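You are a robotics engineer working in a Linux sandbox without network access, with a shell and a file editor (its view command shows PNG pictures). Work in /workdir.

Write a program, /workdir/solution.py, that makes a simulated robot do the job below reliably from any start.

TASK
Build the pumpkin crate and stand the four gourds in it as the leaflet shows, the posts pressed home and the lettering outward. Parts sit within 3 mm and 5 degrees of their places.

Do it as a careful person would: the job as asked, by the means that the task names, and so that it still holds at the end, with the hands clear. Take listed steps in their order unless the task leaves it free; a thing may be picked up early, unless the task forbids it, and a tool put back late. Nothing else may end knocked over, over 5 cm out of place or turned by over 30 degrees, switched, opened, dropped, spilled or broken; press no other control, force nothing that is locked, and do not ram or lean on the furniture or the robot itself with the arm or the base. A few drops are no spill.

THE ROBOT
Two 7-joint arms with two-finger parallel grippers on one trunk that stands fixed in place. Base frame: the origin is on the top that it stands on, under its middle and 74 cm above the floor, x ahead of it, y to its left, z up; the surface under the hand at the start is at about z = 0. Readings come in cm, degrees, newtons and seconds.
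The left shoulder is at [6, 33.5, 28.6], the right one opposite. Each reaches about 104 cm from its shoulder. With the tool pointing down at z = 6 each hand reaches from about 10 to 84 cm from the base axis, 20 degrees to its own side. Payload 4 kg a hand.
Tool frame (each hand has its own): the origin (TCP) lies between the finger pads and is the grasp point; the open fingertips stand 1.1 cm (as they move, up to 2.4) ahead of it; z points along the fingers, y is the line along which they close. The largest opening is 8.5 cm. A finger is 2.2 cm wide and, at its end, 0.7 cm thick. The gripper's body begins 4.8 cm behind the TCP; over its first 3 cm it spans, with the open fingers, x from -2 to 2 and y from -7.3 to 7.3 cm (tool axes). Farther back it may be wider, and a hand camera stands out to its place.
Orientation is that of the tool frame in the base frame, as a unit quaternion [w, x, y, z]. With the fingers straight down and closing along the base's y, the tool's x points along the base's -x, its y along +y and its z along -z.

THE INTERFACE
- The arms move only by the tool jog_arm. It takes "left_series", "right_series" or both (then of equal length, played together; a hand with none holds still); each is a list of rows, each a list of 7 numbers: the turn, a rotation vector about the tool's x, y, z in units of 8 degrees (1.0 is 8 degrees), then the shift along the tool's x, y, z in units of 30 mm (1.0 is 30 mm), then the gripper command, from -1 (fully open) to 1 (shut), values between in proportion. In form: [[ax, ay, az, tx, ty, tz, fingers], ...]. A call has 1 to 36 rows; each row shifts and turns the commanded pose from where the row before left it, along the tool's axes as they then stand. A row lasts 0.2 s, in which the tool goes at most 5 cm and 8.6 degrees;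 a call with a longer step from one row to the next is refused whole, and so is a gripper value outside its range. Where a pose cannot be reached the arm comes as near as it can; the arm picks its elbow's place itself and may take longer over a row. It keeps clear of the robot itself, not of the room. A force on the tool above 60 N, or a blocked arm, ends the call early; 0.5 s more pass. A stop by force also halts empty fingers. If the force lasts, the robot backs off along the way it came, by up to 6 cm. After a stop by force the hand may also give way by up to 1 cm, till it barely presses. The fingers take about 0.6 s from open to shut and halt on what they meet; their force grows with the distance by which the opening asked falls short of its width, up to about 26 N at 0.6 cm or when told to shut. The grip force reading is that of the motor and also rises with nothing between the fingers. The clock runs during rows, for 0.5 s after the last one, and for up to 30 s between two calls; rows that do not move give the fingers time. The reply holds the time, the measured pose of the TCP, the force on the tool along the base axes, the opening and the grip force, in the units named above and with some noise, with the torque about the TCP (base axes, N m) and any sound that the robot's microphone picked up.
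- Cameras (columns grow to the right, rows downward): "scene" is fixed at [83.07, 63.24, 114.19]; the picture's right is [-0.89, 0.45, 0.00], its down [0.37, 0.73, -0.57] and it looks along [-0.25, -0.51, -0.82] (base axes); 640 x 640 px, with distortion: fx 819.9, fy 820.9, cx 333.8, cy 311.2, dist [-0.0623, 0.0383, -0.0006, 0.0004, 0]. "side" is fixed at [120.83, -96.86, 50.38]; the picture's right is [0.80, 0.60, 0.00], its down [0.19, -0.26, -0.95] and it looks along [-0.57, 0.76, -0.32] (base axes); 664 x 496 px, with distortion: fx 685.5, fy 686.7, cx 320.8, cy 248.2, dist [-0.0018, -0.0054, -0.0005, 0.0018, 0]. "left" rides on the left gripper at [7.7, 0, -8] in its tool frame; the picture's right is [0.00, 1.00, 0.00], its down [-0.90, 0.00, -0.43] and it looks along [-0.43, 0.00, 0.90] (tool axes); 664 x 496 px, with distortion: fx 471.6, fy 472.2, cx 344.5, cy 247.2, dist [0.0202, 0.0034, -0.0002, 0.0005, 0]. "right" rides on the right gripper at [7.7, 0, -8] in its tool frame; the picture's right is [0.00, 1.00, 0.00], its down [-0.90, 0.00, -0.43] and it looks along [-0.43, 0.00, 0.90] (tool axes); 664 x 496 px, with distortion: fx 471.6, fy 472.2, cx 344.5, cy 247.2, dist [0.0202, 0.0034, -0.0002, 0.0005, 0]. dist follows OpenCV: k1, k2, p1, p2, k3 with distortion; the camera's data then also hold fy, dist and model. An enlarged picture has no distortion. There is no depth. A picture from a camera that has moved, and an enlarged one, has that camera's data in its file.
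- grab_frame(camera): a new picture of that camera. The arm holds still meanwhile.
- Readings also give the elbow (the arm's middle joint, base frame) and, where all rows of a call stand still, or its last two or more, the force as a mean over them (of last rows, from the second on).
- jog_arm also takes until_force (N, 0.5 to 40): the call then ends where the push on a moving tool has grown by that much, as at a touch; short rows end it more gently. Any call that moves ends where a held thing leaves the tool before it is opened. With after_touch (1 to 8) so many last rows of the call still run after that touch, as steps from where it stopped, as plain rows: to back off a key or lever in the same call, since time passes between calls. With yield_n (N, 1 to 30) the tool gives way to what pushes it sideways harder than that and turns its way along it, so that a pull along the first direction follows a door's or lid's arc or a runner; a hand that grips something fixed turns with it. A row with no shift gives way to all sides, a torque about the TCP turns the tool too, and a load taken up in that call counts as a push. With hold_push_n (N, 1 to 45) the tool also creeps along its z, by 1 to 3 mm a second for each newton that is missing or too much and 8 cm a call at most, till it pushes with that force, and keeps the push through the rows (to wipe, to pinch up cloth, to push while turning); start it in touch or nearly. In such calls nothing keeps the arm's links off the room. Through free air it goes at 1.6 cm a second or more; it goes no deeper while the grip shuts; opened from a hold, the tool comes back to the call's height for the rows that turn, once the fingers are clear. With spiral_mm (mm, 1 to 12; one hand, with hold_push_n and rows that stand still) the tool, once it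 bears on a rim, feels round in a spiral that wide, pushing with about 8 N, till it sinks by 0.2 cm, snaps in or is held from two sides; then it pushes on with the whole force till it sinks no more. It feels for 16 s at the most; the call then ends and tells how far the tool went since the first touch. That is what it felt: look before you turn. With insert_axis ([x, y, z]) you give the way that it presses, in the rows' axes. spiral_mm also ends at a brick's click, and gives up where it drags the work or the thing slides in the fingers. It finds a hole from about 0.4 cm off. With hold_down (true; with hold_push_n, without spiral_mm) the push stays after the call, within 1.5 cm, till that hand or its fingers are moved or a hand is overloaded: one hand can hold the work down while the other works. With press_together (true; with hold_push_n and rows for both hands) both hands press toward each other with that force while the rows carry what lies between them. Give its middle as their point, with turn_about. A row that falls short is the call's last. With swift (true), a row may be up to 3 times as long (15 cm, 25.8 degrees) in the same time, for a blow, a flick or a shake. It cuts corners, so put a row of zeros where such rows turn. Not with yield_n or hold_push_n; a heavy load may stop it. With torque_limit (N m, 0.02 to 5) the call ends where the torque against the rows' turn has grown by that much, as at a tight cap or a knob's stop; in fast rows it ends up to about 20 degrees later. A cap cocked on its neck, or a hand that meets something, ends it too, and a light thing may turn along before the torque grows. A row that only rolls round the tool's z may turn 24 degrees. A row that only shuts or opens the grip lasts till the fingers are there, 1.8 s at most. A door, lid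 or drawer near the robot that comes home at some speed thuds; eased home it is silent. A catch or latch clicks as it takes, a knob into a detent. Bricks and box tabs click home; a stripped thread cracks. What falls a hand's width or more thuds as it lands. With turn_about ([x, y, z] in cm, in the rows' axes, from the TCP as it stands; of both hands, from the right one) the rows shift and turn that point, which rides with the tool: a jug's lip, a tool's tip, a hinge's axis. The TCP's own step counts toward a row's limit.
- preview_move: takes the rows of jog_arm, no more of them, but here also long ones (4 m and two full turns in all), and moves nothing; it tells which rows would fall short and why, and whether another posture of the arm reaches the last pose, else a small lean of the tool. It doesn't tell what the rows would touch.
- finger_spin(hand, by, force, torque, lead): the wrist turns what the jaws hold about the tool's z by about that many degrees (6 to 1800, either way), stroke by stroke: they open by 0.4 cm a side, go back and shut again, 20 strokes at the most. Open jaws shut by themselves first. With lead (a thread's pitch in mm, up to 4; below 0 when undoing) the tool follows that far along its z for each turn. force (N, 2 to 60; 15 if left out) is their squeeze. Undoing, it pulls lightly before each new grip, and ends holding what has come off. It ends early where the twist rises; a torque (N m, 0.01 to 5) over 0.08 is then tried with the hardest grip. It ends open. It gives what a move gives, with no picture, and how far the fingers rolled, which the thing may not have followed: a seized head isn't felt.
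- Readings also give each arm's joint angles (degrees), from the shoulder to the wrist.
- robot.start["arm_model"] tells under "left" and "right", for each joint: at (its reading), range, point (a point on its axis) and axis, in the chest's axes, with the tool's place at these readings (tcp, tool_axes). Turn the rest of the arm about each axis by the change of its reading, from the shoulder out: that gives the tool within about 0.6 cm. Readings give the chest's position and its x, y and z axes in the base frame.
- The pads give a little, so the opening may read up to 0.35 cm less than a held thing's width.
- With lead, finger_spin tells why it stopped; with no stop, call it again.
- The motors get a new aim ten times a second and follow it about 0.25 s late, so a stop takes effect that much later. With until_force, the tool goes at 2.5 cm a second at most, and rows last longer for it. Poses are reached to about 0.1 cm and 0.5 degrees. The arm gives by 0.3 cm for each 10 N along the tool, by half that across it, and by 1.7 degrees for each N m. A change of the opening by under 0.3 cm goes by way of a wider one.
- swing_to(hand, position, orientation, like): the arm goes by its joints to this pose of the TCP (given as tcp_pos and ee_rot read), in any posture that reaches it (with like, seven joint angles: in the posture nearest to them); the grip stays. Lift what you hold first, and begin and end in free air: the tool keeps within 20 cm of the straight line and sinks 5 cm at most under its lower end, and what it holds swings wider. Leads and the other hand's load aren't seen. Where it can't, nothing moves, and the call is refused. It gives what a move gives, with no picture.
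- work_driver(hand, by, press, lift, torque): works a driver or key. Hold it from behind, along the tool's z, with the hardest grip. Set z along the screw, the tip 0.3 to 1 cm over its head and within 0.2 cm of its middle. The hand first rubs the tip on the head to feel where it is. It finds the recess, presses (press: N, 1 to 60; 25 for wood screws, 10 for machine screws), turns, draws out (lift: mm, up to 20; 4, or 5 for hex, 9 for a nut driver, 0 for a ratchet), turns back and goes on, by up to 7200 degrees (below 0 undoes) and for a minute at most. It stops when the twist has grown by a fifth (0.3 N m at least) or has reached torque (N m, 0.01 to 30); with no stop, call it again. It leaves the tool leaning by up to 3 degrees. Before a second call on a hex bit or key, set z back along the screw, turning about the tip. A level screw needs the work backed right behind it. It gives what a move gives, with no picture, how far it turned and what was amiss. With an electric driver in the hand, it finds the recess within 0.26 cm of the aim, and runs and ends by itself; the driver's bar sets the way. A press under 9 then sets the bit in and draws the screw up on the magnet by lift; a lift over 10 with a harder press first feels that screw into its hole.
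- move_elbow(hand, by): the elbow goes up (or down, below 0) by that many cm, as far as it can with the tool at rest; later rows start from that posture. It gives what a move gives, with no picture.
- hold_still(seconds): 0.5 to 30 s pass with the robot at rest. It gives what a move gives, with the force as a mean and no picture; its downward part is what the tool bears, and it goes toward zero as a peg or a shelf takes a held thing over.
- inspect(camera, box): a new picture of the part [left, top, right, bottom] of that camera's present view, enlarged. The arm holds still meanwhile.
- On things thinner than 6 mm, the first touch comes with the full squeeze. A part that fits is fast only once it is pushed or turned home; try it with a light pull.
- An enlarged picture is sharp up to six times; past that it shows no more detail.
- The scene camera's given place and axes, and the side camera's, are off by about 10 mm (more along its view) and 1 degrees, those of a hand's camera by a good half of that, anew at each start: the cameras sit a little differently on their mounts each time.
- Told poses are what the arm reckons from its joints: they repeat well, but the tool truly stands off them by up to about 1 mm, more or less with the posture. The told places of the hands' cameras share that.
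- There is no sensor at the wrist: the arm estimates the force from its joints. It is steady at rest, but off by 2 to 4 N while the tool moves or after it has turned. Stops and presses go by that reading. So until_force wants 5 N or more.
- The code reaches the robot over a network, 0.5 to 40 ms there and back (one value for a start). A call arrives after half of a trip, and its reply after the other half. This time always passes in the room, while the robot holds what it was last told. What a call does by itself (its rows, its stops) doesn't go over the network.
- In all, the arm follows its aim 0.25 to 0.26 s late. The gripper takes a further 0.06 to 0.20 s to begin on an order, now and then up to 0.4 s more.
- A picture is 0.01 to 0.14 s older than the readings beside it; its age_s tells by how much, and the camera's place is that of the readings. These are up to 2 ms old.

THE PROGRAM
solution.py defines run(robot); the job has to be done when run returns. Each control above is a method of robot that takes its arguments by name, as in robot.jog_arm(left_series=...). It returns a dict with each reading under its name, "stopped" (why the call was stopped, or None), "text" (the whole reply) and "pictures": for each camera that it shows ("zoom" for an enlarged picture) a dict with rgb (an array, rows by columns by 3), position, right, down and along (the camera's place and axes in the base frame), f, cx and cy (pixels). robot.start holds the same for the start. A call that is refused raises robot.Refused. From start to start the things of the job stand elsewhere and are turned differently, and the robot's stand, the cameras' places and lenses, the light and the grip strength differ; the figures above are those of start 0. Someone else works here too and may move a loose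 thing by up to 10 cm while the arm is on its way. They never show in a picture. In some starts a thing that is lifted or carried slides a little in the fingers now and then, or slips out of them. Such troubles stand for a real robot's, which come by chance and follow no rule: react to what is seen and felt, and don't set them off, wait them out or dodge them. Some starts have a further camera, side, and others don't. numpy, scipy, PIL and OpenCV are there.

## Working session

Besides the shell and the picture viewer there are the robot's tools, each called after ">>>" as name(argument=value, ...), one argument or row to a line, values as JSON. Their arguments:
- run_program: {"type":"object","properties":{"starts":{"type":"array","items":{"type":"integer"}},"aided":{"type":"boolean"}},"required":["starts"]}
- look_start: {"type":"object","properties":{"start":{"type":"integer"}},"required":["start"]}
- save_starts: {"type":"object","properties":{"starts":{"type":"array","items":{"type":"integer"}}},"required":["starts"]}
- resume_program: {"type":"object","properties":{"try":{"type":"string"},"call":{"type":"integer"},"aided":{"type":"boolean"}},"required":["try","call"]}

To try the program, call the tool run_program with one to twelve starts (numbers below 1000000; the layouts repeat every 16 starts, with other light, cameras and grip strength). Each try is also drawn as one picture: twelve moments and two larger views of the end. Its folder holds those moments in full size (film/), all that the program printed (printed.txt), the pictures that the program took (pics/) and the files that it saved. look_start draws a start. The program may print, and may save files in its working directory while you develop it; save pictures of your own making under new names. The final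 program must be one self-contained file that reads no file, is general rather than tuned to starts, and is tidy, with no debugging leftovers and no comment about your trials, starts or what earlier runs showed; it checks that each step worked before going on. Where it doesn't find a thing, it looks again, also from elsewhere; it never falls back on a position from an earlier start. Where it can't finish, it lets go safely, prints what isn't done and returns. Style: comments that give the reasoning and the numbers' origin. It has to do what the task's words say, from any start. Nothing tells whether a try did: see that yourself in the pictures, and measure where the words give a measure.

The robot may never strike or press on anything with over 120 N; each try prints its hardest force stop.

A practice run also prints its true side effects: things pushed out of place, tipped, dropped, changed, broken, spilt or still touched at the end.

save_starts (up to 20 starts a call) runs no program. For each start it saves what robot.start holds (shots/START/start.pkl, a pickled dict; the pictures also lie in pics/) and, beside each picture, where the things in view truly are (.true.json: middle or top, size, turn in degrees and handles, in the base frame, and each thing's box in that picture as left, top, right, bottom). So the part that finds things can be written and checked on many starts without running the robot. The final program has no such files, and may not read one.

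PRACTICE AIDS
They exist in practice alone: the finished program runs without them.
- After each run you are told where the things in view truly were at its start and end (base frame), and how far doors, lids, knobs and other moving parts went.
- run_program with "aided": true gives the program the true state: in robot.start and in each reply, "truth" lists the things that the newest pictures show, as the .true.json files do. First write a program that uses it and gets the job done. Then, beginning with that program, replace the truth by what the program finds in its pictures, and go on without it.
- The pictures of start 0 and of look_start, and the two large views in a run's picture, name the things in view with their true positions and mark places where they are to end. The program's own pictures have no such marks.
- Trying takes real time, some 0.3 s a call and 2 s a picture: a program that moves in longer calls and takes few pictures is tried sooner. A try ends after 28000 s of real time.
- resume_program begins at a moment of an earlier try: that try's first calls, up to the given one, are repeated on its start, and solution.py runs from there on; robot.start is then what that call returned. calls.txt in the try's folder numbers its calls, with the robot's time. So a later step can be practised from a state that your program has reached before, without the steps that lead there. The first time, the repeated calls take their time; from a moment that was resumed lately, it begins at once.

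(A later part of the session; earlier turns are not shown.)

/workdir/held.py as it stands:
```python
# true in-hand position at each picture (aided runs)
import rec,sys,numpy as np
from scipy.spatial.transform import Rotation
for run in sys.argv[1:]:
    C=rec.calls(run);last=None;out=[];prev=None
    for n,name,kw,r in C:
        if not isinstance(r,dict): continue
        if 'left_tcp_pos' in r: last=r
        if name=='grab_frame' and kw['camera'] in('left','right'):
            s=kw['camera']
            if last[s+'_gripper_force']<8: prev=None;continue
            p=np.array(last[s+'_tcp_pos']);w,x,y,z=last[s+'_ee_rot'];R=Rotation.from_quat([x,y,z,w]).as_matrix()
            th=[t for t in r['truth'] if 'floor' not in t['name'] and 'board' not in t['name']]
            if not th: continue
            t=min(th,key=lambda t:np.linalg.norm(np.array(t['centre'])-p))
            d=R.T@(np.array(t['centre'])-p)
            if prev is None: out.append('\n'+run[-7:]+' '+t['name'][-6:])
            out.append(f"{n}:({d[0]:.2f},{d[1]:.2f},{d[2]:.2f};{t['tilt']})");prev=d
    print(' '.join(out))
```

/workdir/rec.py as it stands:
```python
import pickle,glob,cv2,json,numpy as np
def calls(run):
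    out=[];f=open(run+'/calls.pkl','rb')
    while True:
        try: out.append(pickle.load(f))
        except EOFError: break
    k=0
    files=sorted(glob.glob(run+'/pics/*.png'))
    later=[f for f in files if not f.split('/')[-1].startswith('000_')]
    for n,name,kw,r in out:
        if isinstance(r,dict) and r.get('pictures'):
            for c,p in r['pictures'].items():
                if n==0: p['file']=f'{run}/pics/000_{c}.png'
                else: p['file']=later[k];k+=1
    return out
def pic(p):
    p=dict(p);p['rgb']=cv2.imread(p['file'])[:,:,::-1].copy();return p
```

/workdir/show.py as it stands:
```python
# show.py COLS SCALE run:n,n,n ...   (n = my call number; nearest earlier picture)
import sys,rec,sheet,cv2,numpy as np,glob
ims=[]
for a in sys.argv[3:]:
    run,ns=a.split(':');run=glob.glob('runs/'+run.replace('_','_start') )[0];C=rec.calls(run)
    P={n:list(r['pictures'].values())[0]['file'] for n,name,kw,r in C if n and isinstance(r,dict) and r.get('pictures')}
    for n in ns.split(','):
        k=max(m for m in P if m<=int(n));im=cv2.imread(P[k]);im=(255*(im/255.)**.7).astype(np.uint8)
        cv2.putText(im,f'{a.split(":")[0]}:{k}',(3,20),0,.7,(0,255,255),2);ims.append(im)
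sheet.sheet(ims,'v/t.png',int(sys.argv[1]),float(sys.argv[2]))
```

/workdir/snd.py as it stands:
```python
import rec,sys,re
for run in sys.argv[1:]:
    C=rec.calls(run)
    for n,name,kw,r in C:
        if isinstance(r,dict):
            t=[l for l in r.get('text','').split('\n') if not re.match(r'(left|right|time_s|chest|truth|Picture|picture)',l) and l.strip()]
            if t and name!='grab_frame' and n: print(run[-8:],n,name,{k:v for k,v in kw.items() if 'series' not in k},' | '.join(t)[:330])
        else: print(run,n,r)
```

>>> run_program(
  starts=[0,4,7,11],
  aided=true,
)

```text
start 0: the program ran to its end; ended at 640 s after 428 calls; force stops 0; side effects: none; picture: runs/010_start0/film.png
truly, at the start (base frame, cm): crate floor middle [47.4, -0.5, 0.9], turned 83.0 degrees; plain slat middle [64.3, -31.2, 2.0], turned 80.0 degrees; lettered slat middle [54.5, -29.5, 2.0], turned 80.0 degrees; crate end panel middle [44.6, -27.8, 3.5], turned 80.0 degrees; plain slat middle [59.4, -30.4, 2.0], turned 80.0 degrees; lettered slat middle [49.6, -28.7, 2.0], turned 80.0 degrees; crate end panel middle [39.7, -27.0, 3.5], turned 80.0 degrees; resin gourd middle [50.7, 20.4, 6.0], turned 87.0 degrees; resin gourd middle [51.2, 29.4, 6.0], turned 157.0 degrees; resin gourd middle [42.2, 20.9, 6.0], turned -133.0 degrees; resin gourd middle [42.7, 29.9, 6.0], turned -63.0 degrees; grooved corner post middle [65.2, 19.6, 4.6], turned 87.0 degrees; grooved corner post middle [65.7, 28.6, 4.6], turned 87.0 degrees; grooved corner post middle [58.7, 19.9, 4.6], turned 87.0 degrees; grooved corner post middle [59.2, 28.9, 4.6], turned 87.0 degrees; slotted slat board middle [52.0, -29.1, 0.8], turned 80.0 degrees
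truly, at the end (base frame, cm): crate floor middle [47.3, 0.0, 0.9], turned 83.0 degrees; plain slat middle [41.6, 0.7, 3.3], turned 83.0 degrees; lettered slat middle [41.6, 0.7, 6.3], turned -97.0 degrees; crate end panel middle [48.6, 9.8, 4.8], turned 173.0 degrees; plain slat middle [53.0, -0.7, 3.3], turned 83.0 degrees; lettered slat middle [53.1, -0.7, 6.3], turned 83.0 degrees; crate end panel middle [46.0, -9.7, 4.8], turned 173.0 degrees; resin gourd middle [44.0, -3.9, 5.5], turned 83.0 degrees; resin gourd middle [49.5, -4.6, 5.5], turned 152.0 degrees; resin gourd middle [45.2, 4.6, 5.5], turned -139.0 degrees; resin gourd middle [50.5, 4.0, 5.5], turned -67.0 degrees; grooved corner post middle [54.3, 9.0, 4.6], turned 83.0 degrees; grooved corner post middle [42.8, 10.4, 4.6], turned 82.0 degrees; grooved corner post middle [51.8, -10.5, 4.6], turned 82.0 degrees; grooved corner post middle [40.3, -9.0, 4.6], turned 83.0 degrees; slotted slat board middle [52.0, -29.1, 0.8], turned 80.0 degrees
Done

start 4: the program ran to its end; ended at 242 s after 151 calls; force stops 0; side effects: none; picture: runs/010_start4/film.png
truly, at the start (base frame, cm): crate floor middle [39.2, 4.6, 0.9], turned 90.0 degrees; plain slat middle [59.9, -25.8, 2.0], turned 91.0 degrees; lettered slat middle [49.9, -25.9, 2.0], turned 91.0 degrees; crate end panel middle [39.9, -26.1, 3.5], turned 91.0 degrees; plain slat middle [54.9, -25.9, 2.0], turned 91.0 degrees; lettered slat middle [44.9, -26.0, 2.0], turned 91.0 degrees; crate end panel middle [34.9, -26.1, 3.5], turned 91.0 degrees; resin gourd middle [46.8, 25.0, 6.0], turned 102.0 degrees; resin gourd middle [44.9, 33.9, 6.0], turned 172.0 degrees; resin gourd middle [38.5, 23.3, 6.0], turned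 -118.0 degrees; resin gourd middle [36.6, 32.1, 6.0], turned -48.0 degrees; grooved corner post middle [61.0, 28.1, 4.6], turned 102.0 degrees; grooved corner post middle [59.1, 36.9, 4.6], turned 102.0 degrees; grooved corner post middle [54.6, 26.8, 4.6], turned 102.0 degrees; grooved corner post middle [52.7, 35.6, 4.6], turned 102.0 degrees; crate post board middle [48.3, 30.0, 0.9], turned 102.0 degrees
truly, at the end (base frame, cm): crate floor middle [39.2, 4.7, 0.9], turned 90.0 degrees; plain slat middle [59.9, -25.8, 2.0], turned 91.0 degrees; lettered slat middle [49.9, -25.9, 2.0], turned 91.0 degrees; crate end panel middle [40.0, -23.9, 4.5], turned 97.0 degrees; plain slat middle [54.9, -25.9, 2.0], turned 91.0 degrees; lettered slat middle [44.9, -26.0, 2.0], turned 91.0 degrees; crate end panel middle [34.9, -26.1, 3.5], turned 91.0 degrees; resin gourd middle [52.1, 30.0, 6.0], turned 101.0 degrees; resin gourd middle [44.9, 33.9, 6.0], turned 172.0 degrees; resin gourd middle [38.5, 23.3, 6.0], turned -118.0 degrees; resin gourd middle [36.5, 32.1, 6.0], turned -48.0 degrees; grooved corner post middle [45.0, 14.5, 4.6], turned 89.0 degrees; grooved corner post middle [33.4, 14.5, 4.6], turned 90.0 degrees; grooved corner post middle [45.0, -5.1, 4.6], turned 90.0 degrees; grooved corner post middle [33.4, -5.1, 4.6], turned -180.0 degrees; slotted slat board middle [47.4, -26.0, 0.8], turned 91.0 degrees
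Not done: a end panel is not where it was

start 7: the program ran to its end; ended at 338 s after 211 calls; force stops 0; side effects: cr end is still touched; picture: runs/010_start7/film.png
truly, at the start (base frame, cm): crate floor middle [47.3, -1.7, 0.9], turned 57.0 degrees; plain slat middle [64.0, -30.9, 2.0], turned 92.0 degrees; lettered slat middle [54.0, -31.3, 2.0], turned 92.0 degrees; crate end panel middle [44.0, -31.6, 3.5], turned 92.0 degrees; plain slat middle [59.0, -31.1, 2.0], turned 92.0 degrees; lettered slat middle [49.0, -31.4, 2.0], turned 92.0 degrees; crate end panel middle [39.0, -31.7, 3.5], turned 92.0 degrees; resin gourd middle [48.7, 20.0, 6.0], turned 84.0 degrees; resin gourd middle [49.7, 29.0, 6.0], turned 154.0 degrees; resin gourd middle [40.3, 21.0, 6.0], turned -136.0 degrees; resin gourd middle [41.2, 29.9, 6.0], turned -66.0 degrees; grooved corner post middle [63.2, 18.6, 4.6], turned 84.0 degrees; grooved corner post middle [64.1, 27.6, 4.6], turned 84.0 degrees; grooved corner post middle [56.7, 19.3, 4.6], turned 84.0 degrees; grooved corner post middle [57.6, 28.2, 4.6], turned 84.0 degrees; crate post board middle [51.7, 24.3, 0.9], turned 84.0 degrees
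truly, at the end (base frame, cm): crate floor middle [51.9, 2.3, 0.9], turned 92.0 degrees; plain slat middle [64.0, -30.9, 2.0], turned 92.0 degrees; lettered slat middle [54.0, -31.3, 2.0], turned 92.0 degrees; crate end panel middle [51.7, 12.1, 4.8], turned -178.0 degrees; plain slat middle [59.0, -31.1, 2.0], turned 92.0 degrees; lettered slat middle [49.0, -31.5, 2.0], turned 92.0 degrees; crate end panel middle [52.6, -7.6, 15.8], turned -178.0 degrees; resin gourd middle [48.7, 20.2, 6.0], turned 84.0 degrees; resin gourd middle [49.8, 28.8, 6.0], turned 155.0 degrees; resin gourd middle [40.3, 21.0, 6.0], turned -135.0 degrees; resin gourd middle [41.1, 29.9, 6.0], turned -66.0 degrees; grooved corner post middle [57.4, 12.3, 4.6], turned 92.0 degrees; grooved corner post middle [45.8, 11.9, 4.6], turned 92.0 degrees; grooved corner post middle [51.5, -7.8, 2.9], turned 85.0 degrees; grooved corner post middle [41.8, -8.4, 1.1], turned 102.0 degrees; crate post board middle [51.7, 24.5, 0.9], turned 85.0 degrees
Not done: the crate is not where it was

start 11: the program ran to its end; ended at 365 s after 233 calls; force stops 0; side effects: cr floor is still touched; cr end is still touched; cr post is still touched; picture: runs/010_start11/film.png
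truly, at the start (base frame, cm): crate floor middle [45.2, 10.1, 0.9], turned 106.0 degrees; plain slat middle [64.2, -19.5, 2.0], turned 89.0 degrees; lettered slat middle [54.2, -19.3, 2.0], turned 89.0 degrees; crate end panel middle [44.2, -19.1, 3.5], turned 89.0 degrees; plain slat middle [59.2, -19.4, 2.0], turned 89.0 degrees; lettered slat middle [49.2, -19.2, 2.0], turned 89.0 degrees; crate end panel middle [39.2, -18.9, 3.5], turned 89.0 degrees; resin gourd middle [49.7, 30.4, 6.0], turned 92.0 degrees; resin gourd middle [49.3, 39.4, 6.0], turned 162.0 degrees; resin gourd middle [41.2, 30.1, 6.0], turned -128.0 degrees; resin gourd middle [40.8, 39.1, 6.0], turned -58.0 degrees; grooved corner post middle [64.1, 31.0, 4.6], turned 92.0 degrees; grooved corner post middle [63.8, 40.0, 4.6], turned 92.0 degrees; grooved corner post middle [57.6, 30.8, 4.6], turned 92.0 degrees; grooved corner post middle [57.3, 39.7, 4.6], turned 92.0 degrees; crate post board middle [52.0, 35.0, 0.9], turned 92.0 degrees
truly, at the end (base frame, cm): crate floor middle [53.9, 10.9, 27.9], turned 107.0 degrees; plain slat middle [64.3, -19.5, 2.0], turned 89.0 degrees; lettered slat middle [54.3, -19.3, 2.0], turned 89.0 degrees; crate end panel middle [47.5, 19.0, 30.1], turned -175.0 degrees; plain slat middle [59.3, -19.4, 2.0], turned 89.0 degrees; lettered slat middle [49.3, -19.2, 2.0], turned 89.0 degrees; crate end panel middle [52.6, 0.1, 28.9], turned -173.0 degrees; resin gourd middle [49.7, 30.3, 6.0], turned 92.0 degrees; resin gourd middle [49.3, 39.3, 6.0], turned 162.0 degrees; resin gourd middle [41.2, 30.1, 6.0], turned -128.0 degrees; resin gourd middle [40.8, 39.0, 6.0], turned -58.0 degrees; grooved corner post middle [49.8, 19.3, 35.4], turned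 107.0 degrees; grooved corner post middle [45.5, 18.9, 24.6], turned 108.0 degrees; grooved corner post middle [55.6, 0.7, 33.9], turned 107.0 degrees; grooved corner post middle [51.4, 0.2, 23.2], turned 107.0 degrees; crate post board middle [52.0, 35.0, 0.9], turned 92.0 degrees
Not done: the crate's floor was not found
```

```bash
cd /workdir; for s in 4 7; do echo == $s; grep -n -A60 "WALL" runs/010_start$s/log.txt | cut -d: -f2- | cut -d- -f2- | cut -c1-150 | tail -$([ $s = 4 ] && echo 24 || echo 48); done
```

```text
== 4
[115] WALL end panel None [9.8 0.  0. ]
[121]    fit end panel [ 0.07 -0.09  0.    0.    0.   -0.13] 0.85 147
[121]    watch -30 -40 [52.01 29.57 25.13]
[125]    fit end panel [-0.    0.03  0.    0.    0.   -0.08] 0.85 29
[126]    grip 0.61 [ 2.  -0.3  1.3]
[126]    off [ 0.04  0.02  0.03 -0.41 -0.08 -0.13]
[127]    lifted 0.61 [ 0.1 -0.7  0.9] None
[129]    held 0.61
10.98  18.9 ] 0.0 thud
[135] WALL end panel None [9.8 0.  0. ]
[141]    fit end panel [0.06 0.2  0.   0.   0.   0.57] 0.15 26
[141]    TROUBLE a end panel is not where it was [ 47.84 -23.16  22.5 ] 2.41 
[146] WALL end panel None [9.8 0.  0. ]
[151]    fit end panel [0.07 0.22 0.   0.   0.   0.63] 0.15 27
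[151]    TROUBLE a end panel is not where it was [ 47.87 -22.89  22.51] 2.41 
 a end panel is not where it was
[151] real time 353
== 7
[160]    fit end panel [-0.    0.01  0.    0.    0.    0.41] 0.68 54
[161]    grip 0.6 [-2.3  0.4  0.9]
[161]    off [-0.07 -0.09 -0.02  0.24 -0.09  0.27]
[162]    lifted 0.6 [-0.8  1.9 -1.3] None
[164]    held 0.6
[166]    held 0.6
[166]    crate [-0.02  0.09 -0.03] 0.89 711 [0.   0.   0.02]
[168]    held 0.6
[168]    crate [-0.   -0.    0.01] 0.88 945 [0.   0.   0.02]
[169]    seen crate [-0.01 -0.03 -0.    0.05 -0.06 -0.22] 0.91 632
[169]    seen end panel [-0.02 -0.01  0.03 -0.   -0.09 -0.03] 0.99 89 [0.03 0.03 0.02 0.   0.24 0.09]
[169]    in hand [-0.02 -0.01  0.03 -0.   -0.09 -0.03]
[171]    crate [ 0.   -0.01  0.05] 0.89 184 [0.01 0.01 0.05]
[172]    seen crate [-0.01 -0.03 -0.01  0.04 -0.06 -0.27] 0.92 635
[172]    seen end panel [ 0.03 -0.01 -0.01 -0.   -0.34 -0.03] 0.99 84 [0.03 0.03 0.03 0.   0.29 0.1 ]
[172]    in hand [ 0.02 -0.01  0.02 -0.   -0.43 -0.03]
[174]     align 2 0.048 [ 0.05 -0.01  0.05  0.05 -0.16  0.14]
[175]     far end in [-5.27  0.02 -0.44  5.1  -0.01  0.45] [-0.7 -0.8 -0.7] [-0.06 -0.12  0.03]
[176]     near end in [-5.35 -0.03 -0.48  5.05 -0.03 -0.55] [-0.9  0.5 -0.7] [-0.11 -0.07  0.09]
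[177]    crate [-0.04  0.08 -0.29] 0.88 187 [0.01 0.01 0.05]
[178]    seen crate [ 0.01 -0.02 -0.01  0.01 -0.08 -0.31] 0.92 591
[178]    seen end panel [ 0.02 -0.01  0.03 -0.    0.14 -0.01] 0.94 63 [0.03 0.03 0.03 0.   0.29 0.1 ]
[178]    in hand [ 0.03 -0.01  0.06 -0.   -0.28 -0.01]
[178]     seen ends [-5.21 -0.02 -0.43  5.19  0.03 -0.53]
[180]     lower [ 0.03 -0.01  0.78 -0.02  0.1  -0.18] [ 1.1  0.3 -1.4] False 
[181]     lower [ 0.01  0.01  0.09  0.01 -0.01 -0.18] [-1.6  1.   1.9] True 
[182]    seen crate [ 0.   -0.02 -0.01  0.06 -0.05 -0.34] 0.89 468
[182]    seen end panel [-2.59  0.   -0.57  0.   29.68  0.  ] 0.61 38 [0.07 0.03 0.04 0.   0.53 0.1 ]
[182]    in hand [-2.55  0.   -0.53  0.   29.4   0.  ]
[182]     seen ends [-7.1   0.03  2.09  1.94  0.   -3.06]
[182]    BLOCKED
[184]    seen crate [-0.36 -0.34 -0.07  0.02  0.17 -0.36] 0.14 102
[184]    TROUBLE the crate is not where it was [41.67 -9.8  15.61] 0.6 
[190]    held 0.6
[193]    held 0.6
[193]    crate [0.21 0.58 0.33] 0.06 48 [0.02 0.01 0.09]
[195]    find crate [ 57.31 -13.4    1.86   0.26  -0.54  57.25] 0.13 89
4.71 36.79] 0.65 pop
[203]    held 0.6
[205]    held 0.6
[205]    crate [0.11 0.13 0.34] 0.06 50 [0.02 0.02 0.11]
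[207]    find crate [51.85  2.32  1.69  0.27 -0.17 91.81] 0.62 421
[210]    held 0.6
[210]    crate [-0.05 -0.04  0.14] 0.62 576 [0.01 0.01 0.04]
[211]    seen crate [ 0.34  0.24 -0.03 -0.04  0.16  0.28] 0.22 116
[211]    TROUBLE the crate is not where it was [51.98 -7.6  17.23] 0.6 
 the crate is not where it was
[211] real time 551
```

View /workdir/runs/010_start7/film.png

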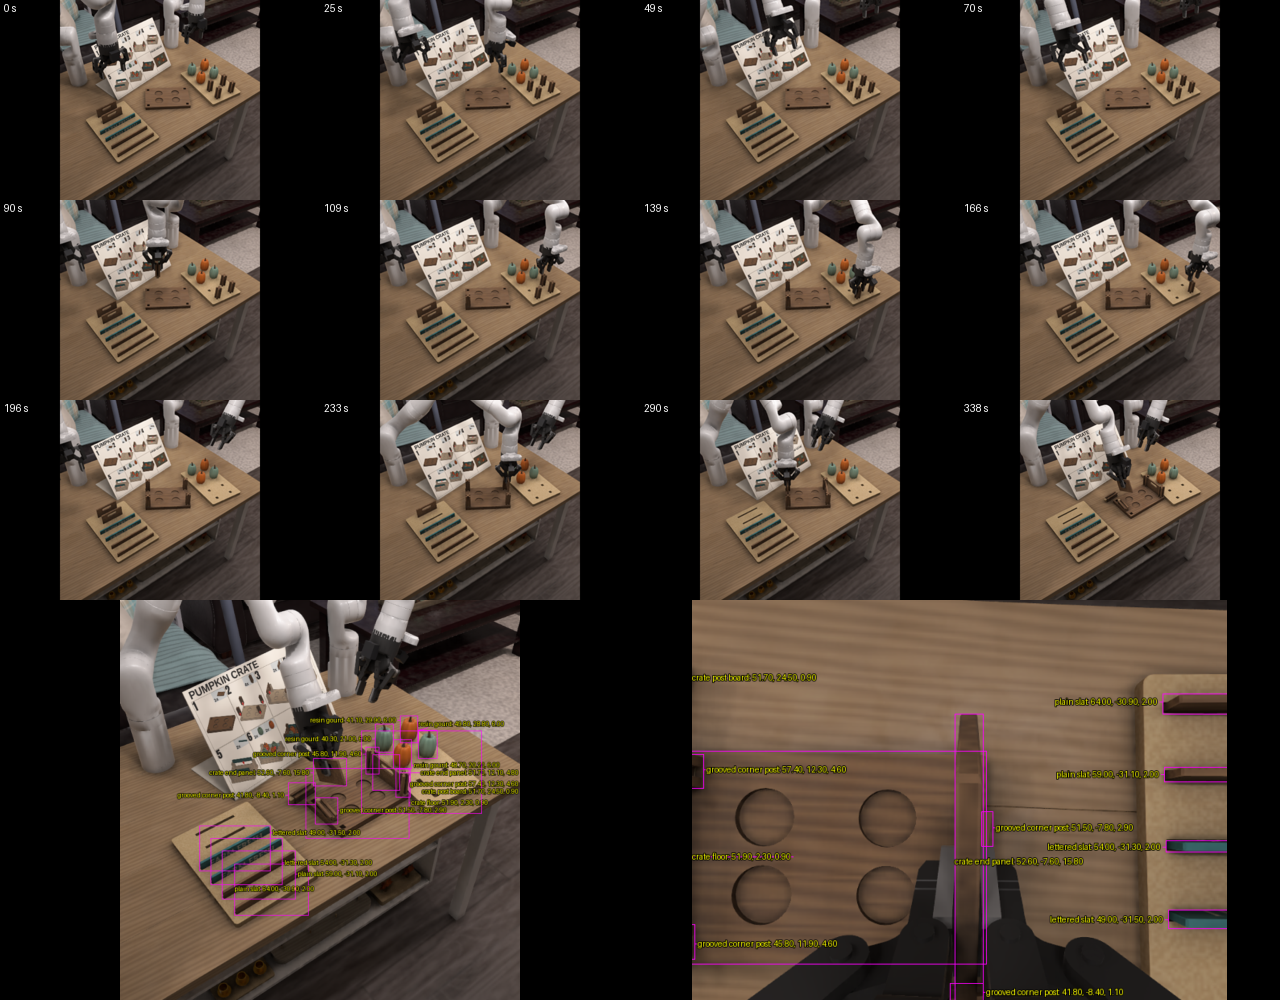

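```bash
cd /workdir; grep -E "seen (end|slat)|TROUBLE|BLOCK|WALL" runs/010_start11/log.txt | cut -c1-130 | tail -22; sed -n '/^\[129\]/,/^\[135\]/p' runs/010_start4/log.txt | cut -c1-200; python snd.py runs/010_start4 | tail -2; grep -E "seen (end|slat)" runs/010_start0/log.txt | cut -c1-85; python show.py 3 0.66 010_7:178,182 010_4:129,132,135,141
```

```text
[140]    seen end panel [-0.04 -0.01  0.03 -0.   -0.    0.01] 0.9 60 [0.03 0.03 0.03 0.   0.29 0.1 ]
[140]     seen ends [-5.26  0.09 -0.48  5.14  0.01 -0.48]
[144]    seen end panel [ 0.   -0.   -0.53 -0.    0.57  0.  ] 0.78 29 [1.   0.03 0.05 0.   0.75 0.1 ]
[144]    TROUBLE the end panel was not seen at the crate [42.44 19.23  6.18] 0.6 
[155]    seen end panel [ 0.02 -0.02 -0.04  0.   -0.    0.03] 0.96 86 [0.03 0.03 0.02 0.   0.24 0.1 ]
[158]    seen end panel [ 0.02 -0.01 -0.   -0.   -0.04  0.02] 0.95 86 [0.03 0.03 0.02 0.   0.28 0.1 ]
[163]    seen end panel [-0.05 -0.01  0.03 -0.    0.12  0.01] 0.91 61 [0.03 0.03 0.03 0.   0.29 0.1 ]
[163]     seen ends [-5.23  0.06 -0.48  5.17  0.01 -0.51]
[167]    seen end panel [-0.25  0.   -1.64  0.    0.12  0.  ] 0.79 44 [0.05 0.03 0.05 0.   0.66 0.1 ]
[167]     seen ends [-5.42  0.01 -1.53  4.98 -0.04 -1.61]
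[170]    seen end panel [-0.06 -0.   -0.01 -0.    0.29 -0.  ] 0.72 43 [0.1  0.03 0.03 0.   0.46 0.1 ]
[170] WALL end panel None [-9.8 -0.   0. ]
[188]    seen end panel [ 0.01 -0.02  0.1   0.   -0.09  0.03] 1.0 89 [0.03 0.03 0.02 0.   0.23 0.1 ]
[191]    seen end panel [-0.03 -0.01 -0.01  0.    0.14  0.03] 0.88 79 [0.03 0.03 0.02 0.   0.26 0.1 ]
[195]    seen end panel [ 0.   -0.01  0.02 -0.    0.02  0.01] 0.85 57 [0.03 0.03 0.03 0.   0.3  0.1 ]
[195]     seen ends [-5.24  0.01 -0.43  5.16  0.13 -0.44]
[199]    seen end panel [  1.59  -0.     0.12  -0.   -11.2    0.  ] 0.72 33 [0.12 0.03 0.04 0.   0.63 0.1 ]
[199]     seen ends [-3.45 -0.02 -0.82  6.76  0.06  1.17]
[199]    BLOCKED
[201]    TROUBLE the crate is not where it was [47.13 -0.09 14.41] 0.6 
[216]    TROUBLE the crate's floor was not found [52.02 -0.19 30.01] 2.0 
[233]    TROUBLE the crate's floor was not found [52.09 -0.01 29.82] 1.92 
[129]    held 0.61
[130]    TROUBLE the right arm was stopped: stopped in row 7 (right hand): the held thing left the tool; the commanded pose is now the measured one [ 39.5  -10.98  18.9 ] 0.0 thud
[135] WALL end panel None [9.8 0.  0. ]
0_start4 111 jog_arm {'until_force': 12} heard: snap | stopped in row 15 (left hand): the force on the tool changed by as much as was asked; the commanded pose now lies on the row's line, as far along as the tool got
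0_start4 130 jog_arm {} heard: thud | stopped in row 7 (right hand): the held thing left the tool; the commanded pose is now the measured one
[132]    seen end panel [ 0.01 -0.01  0.04  0.    0.42  0.02] 0.95 80 [0.02 0.03 0.02
[135]    seen end panel [ 0.04  0.   -0.03 -0.   -0.4   0.01] 0.93 84 [0.03 0.03 0.02
[140]    seen end panel [-0.05 -0.    0.02  0.   -0.02  0.  ] 0.96 65 [0.03 0.03 0.03
[140]     seen ends [-5.21  0.   -0.43  5.19 -0.08 -0.44]
[144]    seen end panel [-0.61  0.   -0.03  0.    0.31 -0.  ] 0.88 30 [1.   0.03 0.05
[144]     seen ends [-5.85  0.03  0.02  4.55  0.03 -0.05]
[147]    seen end panel [-0.06 -0.   -0.06 -0.    0.12  0.  ] 0.85 50 [0.13 0.03 0.03
[165]    seen end panel [-0.05 -0.01 -0.65  0.    0.13  0.02] 0.99 83 [0.02 0.03 0.02
[168]    seen end panel [ 0.03 -0.01 -0.02  0.   -0.18  0.03] 0.96 89 [0.03 0.03 0.02
[173]    seen end panel [-0.01 -0.01  0.02  0.    0.04  0.01] 0.99 71 [0.03 0.03 0.03
[173]     seen ends [-5.28 -0.03 -0.49  5.12  0.   -0.46]
[177]    seen end panel [-0.    0.   -0.1   0.   -0.51  0.  ] 0.8 32 [1.   0.03 0.05 
[177]     seen ends [-5.25 -0.01 -0.13  5.15  0.03 -0.03]
[180]    seen end panel [-0.    0.   -0.05  0.    0.04  0.  ] 0.97 56 [1.   0.03 0.03
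[198]    seen slat [-0.02 -0.01 -0.01  0.    0.06 -0.02] 0.96 98 [0.03 0.03 0.03 0.  
[201]    seen slat [ 0.05 -0.    0.   -0.   -0.27 -0.  ] 0.96 97 [0.03 0.03 0.03 0.  
[207]    seen slat [ 0.02 -0.01  0.02  0.    0.08  0.  ] 1.0 87 [0.03 0.03 0.03 0.   
[207]     seen ends [-9.22 -0.01 -0.44  9.18  0.05 -0.48]
[211]    seen slat [ 0.   -0.    0.03  0.   -0.11  0.  ] 0.79 34 [1.   0.03 0.05 0.  
[211]     seen ends [-9.16  0.03 -0.01  9.24  0.09  0.07]
[214]    seen slat [ 0.   -0.01 -0.06  0.    0.08 -0.  ] 1.0 102 [1.   0.03 0.04 0.  
[232]    seen slat [-0.01  0.01  0.07 -0.   -0.09  0.02] 1.0 97 [0.03 0.03 0.03 0.   
[235]    seen slat [ 0.03  0.01 -0.03 -0.   -0.07  0.  ] 1.0 90 [0.03 0.03 0.03 0.   
[243]    seen slat [ 0.02  0.01  0.02 -0.   -0.14 -0.  ] 0.99 79 [0.03 0.03 0.03 0.  
[243]     seen ends [-9.2  -0.03 -0.51  9.2  -0.07 -0.41]
[247]    seen slat [ 0.    0.   -0.07 -0.    0.51 -0.  ] 0.85 35 [1.   0.03 0.06 0.  
[247]     seen ends [-9.24  0.03  0.03  9.16 -0.06 -0.04]
[250]    seen slat [ 0.06  0.   -0.    0.    0.34  0.  ] 0.94 101 [0.1  0.03 0.04 0. 
[275]    seen slat [-0.02 -0.01  0.05 -0.   -0.07 -0.02] 0.98 99 [0.03 0.03 0.02 0.  
[278]    seen slat [ 0.05 -0.01  0.01  0.   -0.25 -0.  ] 0.98 98 [0.03 0.03 0.03 0.  
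[284]    seen slat [ 0.01 -0.01 -0.05 -0.   -0.    0.  ] 0.99 86 [0.03 0.03 0.03 0.  
[284]     seen ends [-9.2  -0.01 -0.51  9.2   0.05 -0.46]
[288]    seen slat [-0.   -0.   -0.01  0.   -0.02  0.  ] 1.0 58 [1.   0.03 0.04 0.   
[288]     seen ends [-9.14 -0.01 -0.07  9.26  0.05  0.04]
[291]    seen slat [-0.   -0.01 -0.05 -0.    0.01  0.  ] 1.0 110 [1.   0.03 0.03 0.  
[310]    seen slat [-0.01  0.01  0.03 -0.    0.04  0.01] 1.0 97 [0.03 0.03 0.03 0.   
[313]    seen slat [ 0.04  0.01  0.02 -0.   -0.12 -0.  ] 1.0 85 [0.03 0.03 0.03 0.   
[323]    seen slat [ 0.01  0.01 -0.04  0.   -0.16 -0.  ] 1.0 76 [0.03 0.03 0.03 0.   
[323]     seen ends [-9.23  0.04 -0.56  9.17  0.01 -0.52]
[327]    seen slat [-0.    0.   -0.01 -0.   -0.13 -0.  ] 1.0 53 [1.   0.03 0.04 0.   
[327]     seen ends [-9.2   0.04 -0.04  9.2   0.02  0.09]
[330]    seen slat [-0.02  0.01  0.02  0.   -0.16  0.  ] 0.99 113 [0.1  0.03 0.03 0. 
```

View /workdir/v/t.png

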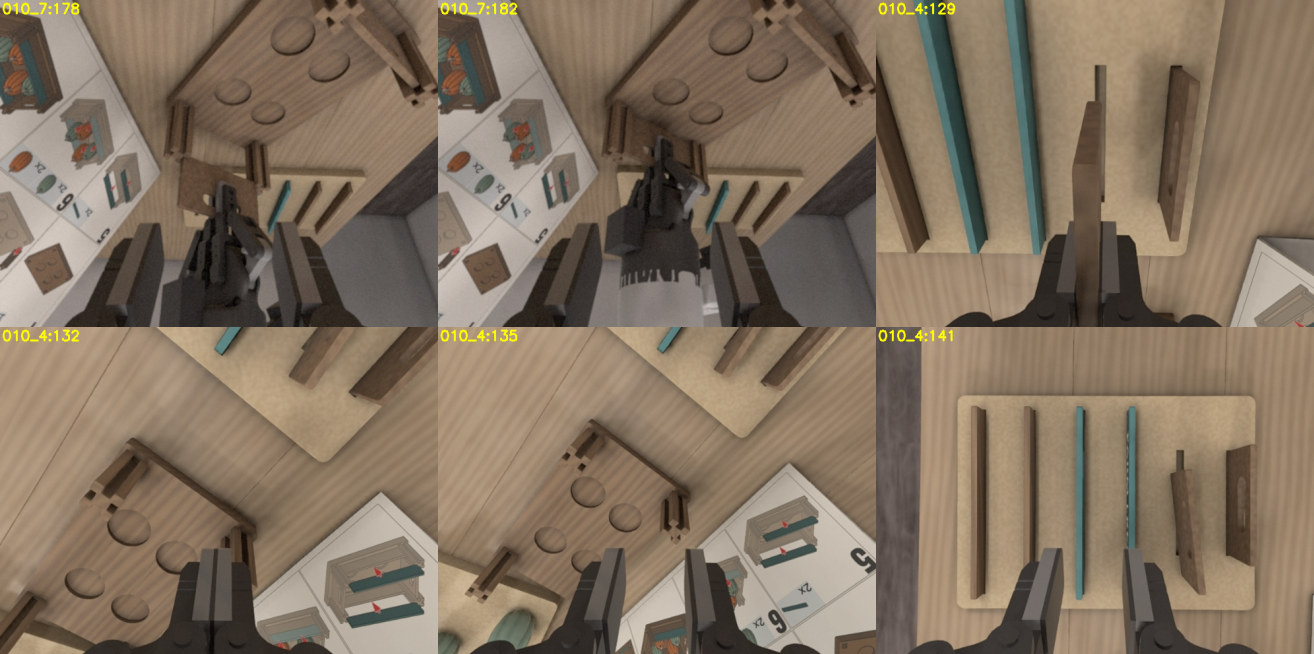

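```bash
cd /workdir
sed -n '/GOURD/,$p' runs/010_start0/log.txt | head -42 | cut -c1-130; python held.py runs/010_start0 runs/010_start4 runs/010_start11 | grep -v -e panel -e slat | cut -c1-150; python show.py 3 0.66 010_0:345,347,358,360,363,428
```

```text
[336] GOURD green [-4.3 -2.7] 0 1.7411821207794644
[339]    fit gourd [-0.05 -0.02  0.    0.    0.    0.  ] 0.85 40
[340]    grip 4.84 [ 0.4  0.6 -0.9]
[340]    off [ 0.23 -0.18 -0.07 -0.1  -0.35 -0.46]
[341]    fit gourd [ 0.02 -0.01  0.07  0.   -0.   -0.  ] 0.82 32
[342]    lifted 4.84 [-0.5 -0.3 -1.7] None
[344]    held 4.84
[344]    fit gourd [ 0.13 -0.01  0.06 -0.    0.    0.  ] 0.9 37
[344]    slid [ 0.13 -0.01  0.06 -0.   -0.   -0.  ]
[346]    held 4.84
[346]    fit gourd [ 0.08 -0.    0.04  0.    0.   -0.  ] 0.74 32
[346]    slid [ 0.2  -0.    0.11  0.    0.    0.  ]
[346]    crate [ 0.05 -0.08 -0.09] 0.91 560 [0.   0.   0.02]
[348]    held 4.84
[348]    fit gourd [ 0.02 -0.01  0.03  0.   -0.   -0.  ] 0.88 37
[348]    slid [ 0.22 -0.01  0.14 -0.    0.    0.  ]
[348]    crate [-0. -0. -0.] 0.92 757 [0.   0.   0.02]
[349]     align 1 0.029 [-0.01 -0.02 -0.06 -0.03 -0.23  0.12]
[350]     lower [-0.05 -0.02  1.88 -0.04  0.23 -0.24] [ 0.5  1.9 -1.1] False 
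[351]    held 4.84
[351]    fit gourd [ 0.04  0.    0.05 -0.   -0.    0.  ] 0.77 20
[351]    slid [ 0.26  0.    0.18 -0.    0.   -0.  ]
[352]     lower [ 0.14  0.02  0.21 -0.13 -0.13 -0.12] [ 2.9 -1.3  1.1] True 
[356]    fit gourd [-0.1   0.04  0.    0.    0.   -0.  ] 0.71 32
[359]    fit gourd [ 0.07 -0.07  0.    0.    0.    0.  ] 0.72 43
[359] GOURD orange [-4.3  2.7] 0 3.815571284913096
[362]    fit gourd [ 0.08 -0.03  0.    0.    0.    0.  ] 0.84 41
[363]    grip 4.84 [-0.6 -0.1  1.4]
[363]    off [ 0.22  0.04 -0.11  0.12 -0.11 -0.11]
[364]    fit gourd [ 0.08  0.07  0.05 -0.    0.    0.  ] 0.8 33
[365]    lifted 4.84 [-0.7 -2.6  0.7] None
[367]    held 4.84
[367]    fit gourd [-0.1  -0.03 -0.31  0.    0.    0.  ] 0.82 36
[367]    slid [-0.1  -0.03 -0.31  0.    0.    0.  ]
[369]    held 4.84
[369]    fit gourd [ 0.09 -0.04  0.04 -0.   -0.    0.  ] 0.8 36
[369]    slid [-0.   -0.04 -0.27  0.    0.    0.  ]
[369]    crate [-0.    0.07 -0.28] 0.92 414 [0.   0.   0.02]
[371]    held 4.84
[371]    fit gourd [ 0.03 -0.    0.09  0.   -0.    0.  ] 0.76 34
[371]    slid [ 0.03 -0.   -0.19 -0.    0.    0.  ]
[371]    crate [-0.01  0.   -0.01] 0.94 604 [0.   0.   0.02]

_start0 r post 40:(-0.06,-0.01,3.26;0) 43:(-0.08,-0.00,3.29;0) 45:(-0.11,0.05,3.26;0) 48:(-0.09,0.04,3.27;0) 
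_start0 r post 61:(0.18,0.06,3.14;0) 64:(0.20,0.08,3.10;0) 66:(0.19,0.01,3.15;0) 68:(0.17,-0.02,3.09;0) 
_start0 r post 81:(-0.01,0.08,3.15;0) 84:(-0.03,0.03,3.20;0) 86:(-0.00,-0.03,3.17;1) 88:(-0.09,0.05,3.47;0) 
_start0 r post 100:(-0.09,0.09,3.19;0) 103:(-0.07,0.06,3.20;0) 105:(-0.12,-0.01,3.15;0) 107:(-0.12,-0.04,3.21;0) 
_start0  gourd 341:(0.20,0.00,0.47;0) 344:(0.13,0.04,0.54;0) 346:(0.13,0.07,0.56;0) 348:(0.17,0.06,0.57;0) 351:(0.18,0.03,0.52;0) 353:(0.15,0.06,0.50;
_start0  gourd 364:(0.10,-0.01,0.51;0) 367:(0.10,0.06,0.59;0) 369:(0.12,-0.01,0.59;0) 371:(0.09,-0.02,0.52;0) 375:(0.09,0.02,0.52;0) 377:(0.06,0.00,0.
_start0  gourd 388:(-0.01,0.08,0.40;0) 391:(0.04,0.09,0.40;0) 393:(0.02,0.03,0.42;0) 395:(-0.02,0.05,0.42;0) 399:(-0.05,0.01,0.44;0) 401:(0.03,0.06,0.
_start0  gourd 412:(-0.11,0.07,0.44;0) 415:(-0.09,0.05,0.51;0) 417:(0.01,0.09,0.29;4) 419:(0.06,0.05,0.26;4) 422:(0.06,0.10,0.26;4) 424:(0.01,0.12,0.3

_start4 r post 40:(-0.15,-0.03,3.26;0) 43:(-0.10,-0.07,3.25;0) 45:(-0.11,-0.07,3.28;0) 47:(-0.10,-0.00,3.27;0) 
_start4 r post 62:(0.15,0.02,3.13;0) 65:(0.11,0.02,3.13;0) 67:(0.16,-0.05,3.06;0) 69:(0.13,-0.05,3.09;0) 
_start4 r post 81:(-0.12,-0.06,3.24;1) 84:(-0.04,-0.05,3.22;1) 86:(-0.08,-0.07,3.17;1) 88:(-0.07,-0.02,3.13;1) 
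_start4 r post 101:(0.06,-0.00,3.09;0) 104:(0.07,0.01,3.04;0) 106:(0.13,-0.05,3.02;0) 108:(0.05,-0.08,3.01;0) 

start11 r post 40:(0.04,-0.03,3.28;0) 43:(-0.04,0.02,3.27;0) 45:(-0.08,0.06,3.23;0) 47:(-0.06,0.02,3.26;0) 
start11 r post 60:(0.09,-0.02,3.18;0) 63:(0.02,0.01,3.15;0) 65:(-0.01,0.01,3.11;0) 67:(0.05,0.02,3.14;0) 
start11 r post 80:(0.12,0.07,3.21;0) 83:(0.03,0.05,3.18;0) 85:(0.04,0.07,3.16;0) 87:(0.08,0.07,3.17;0) 
start11 r post 99:(-0.17,-0.00,3.09;1) 102:(-0.15,0.00,3.10;0) 104:(-0.16,0.04,3.08;0) 106:(-0.18,-0.00,3.13;0) 
```

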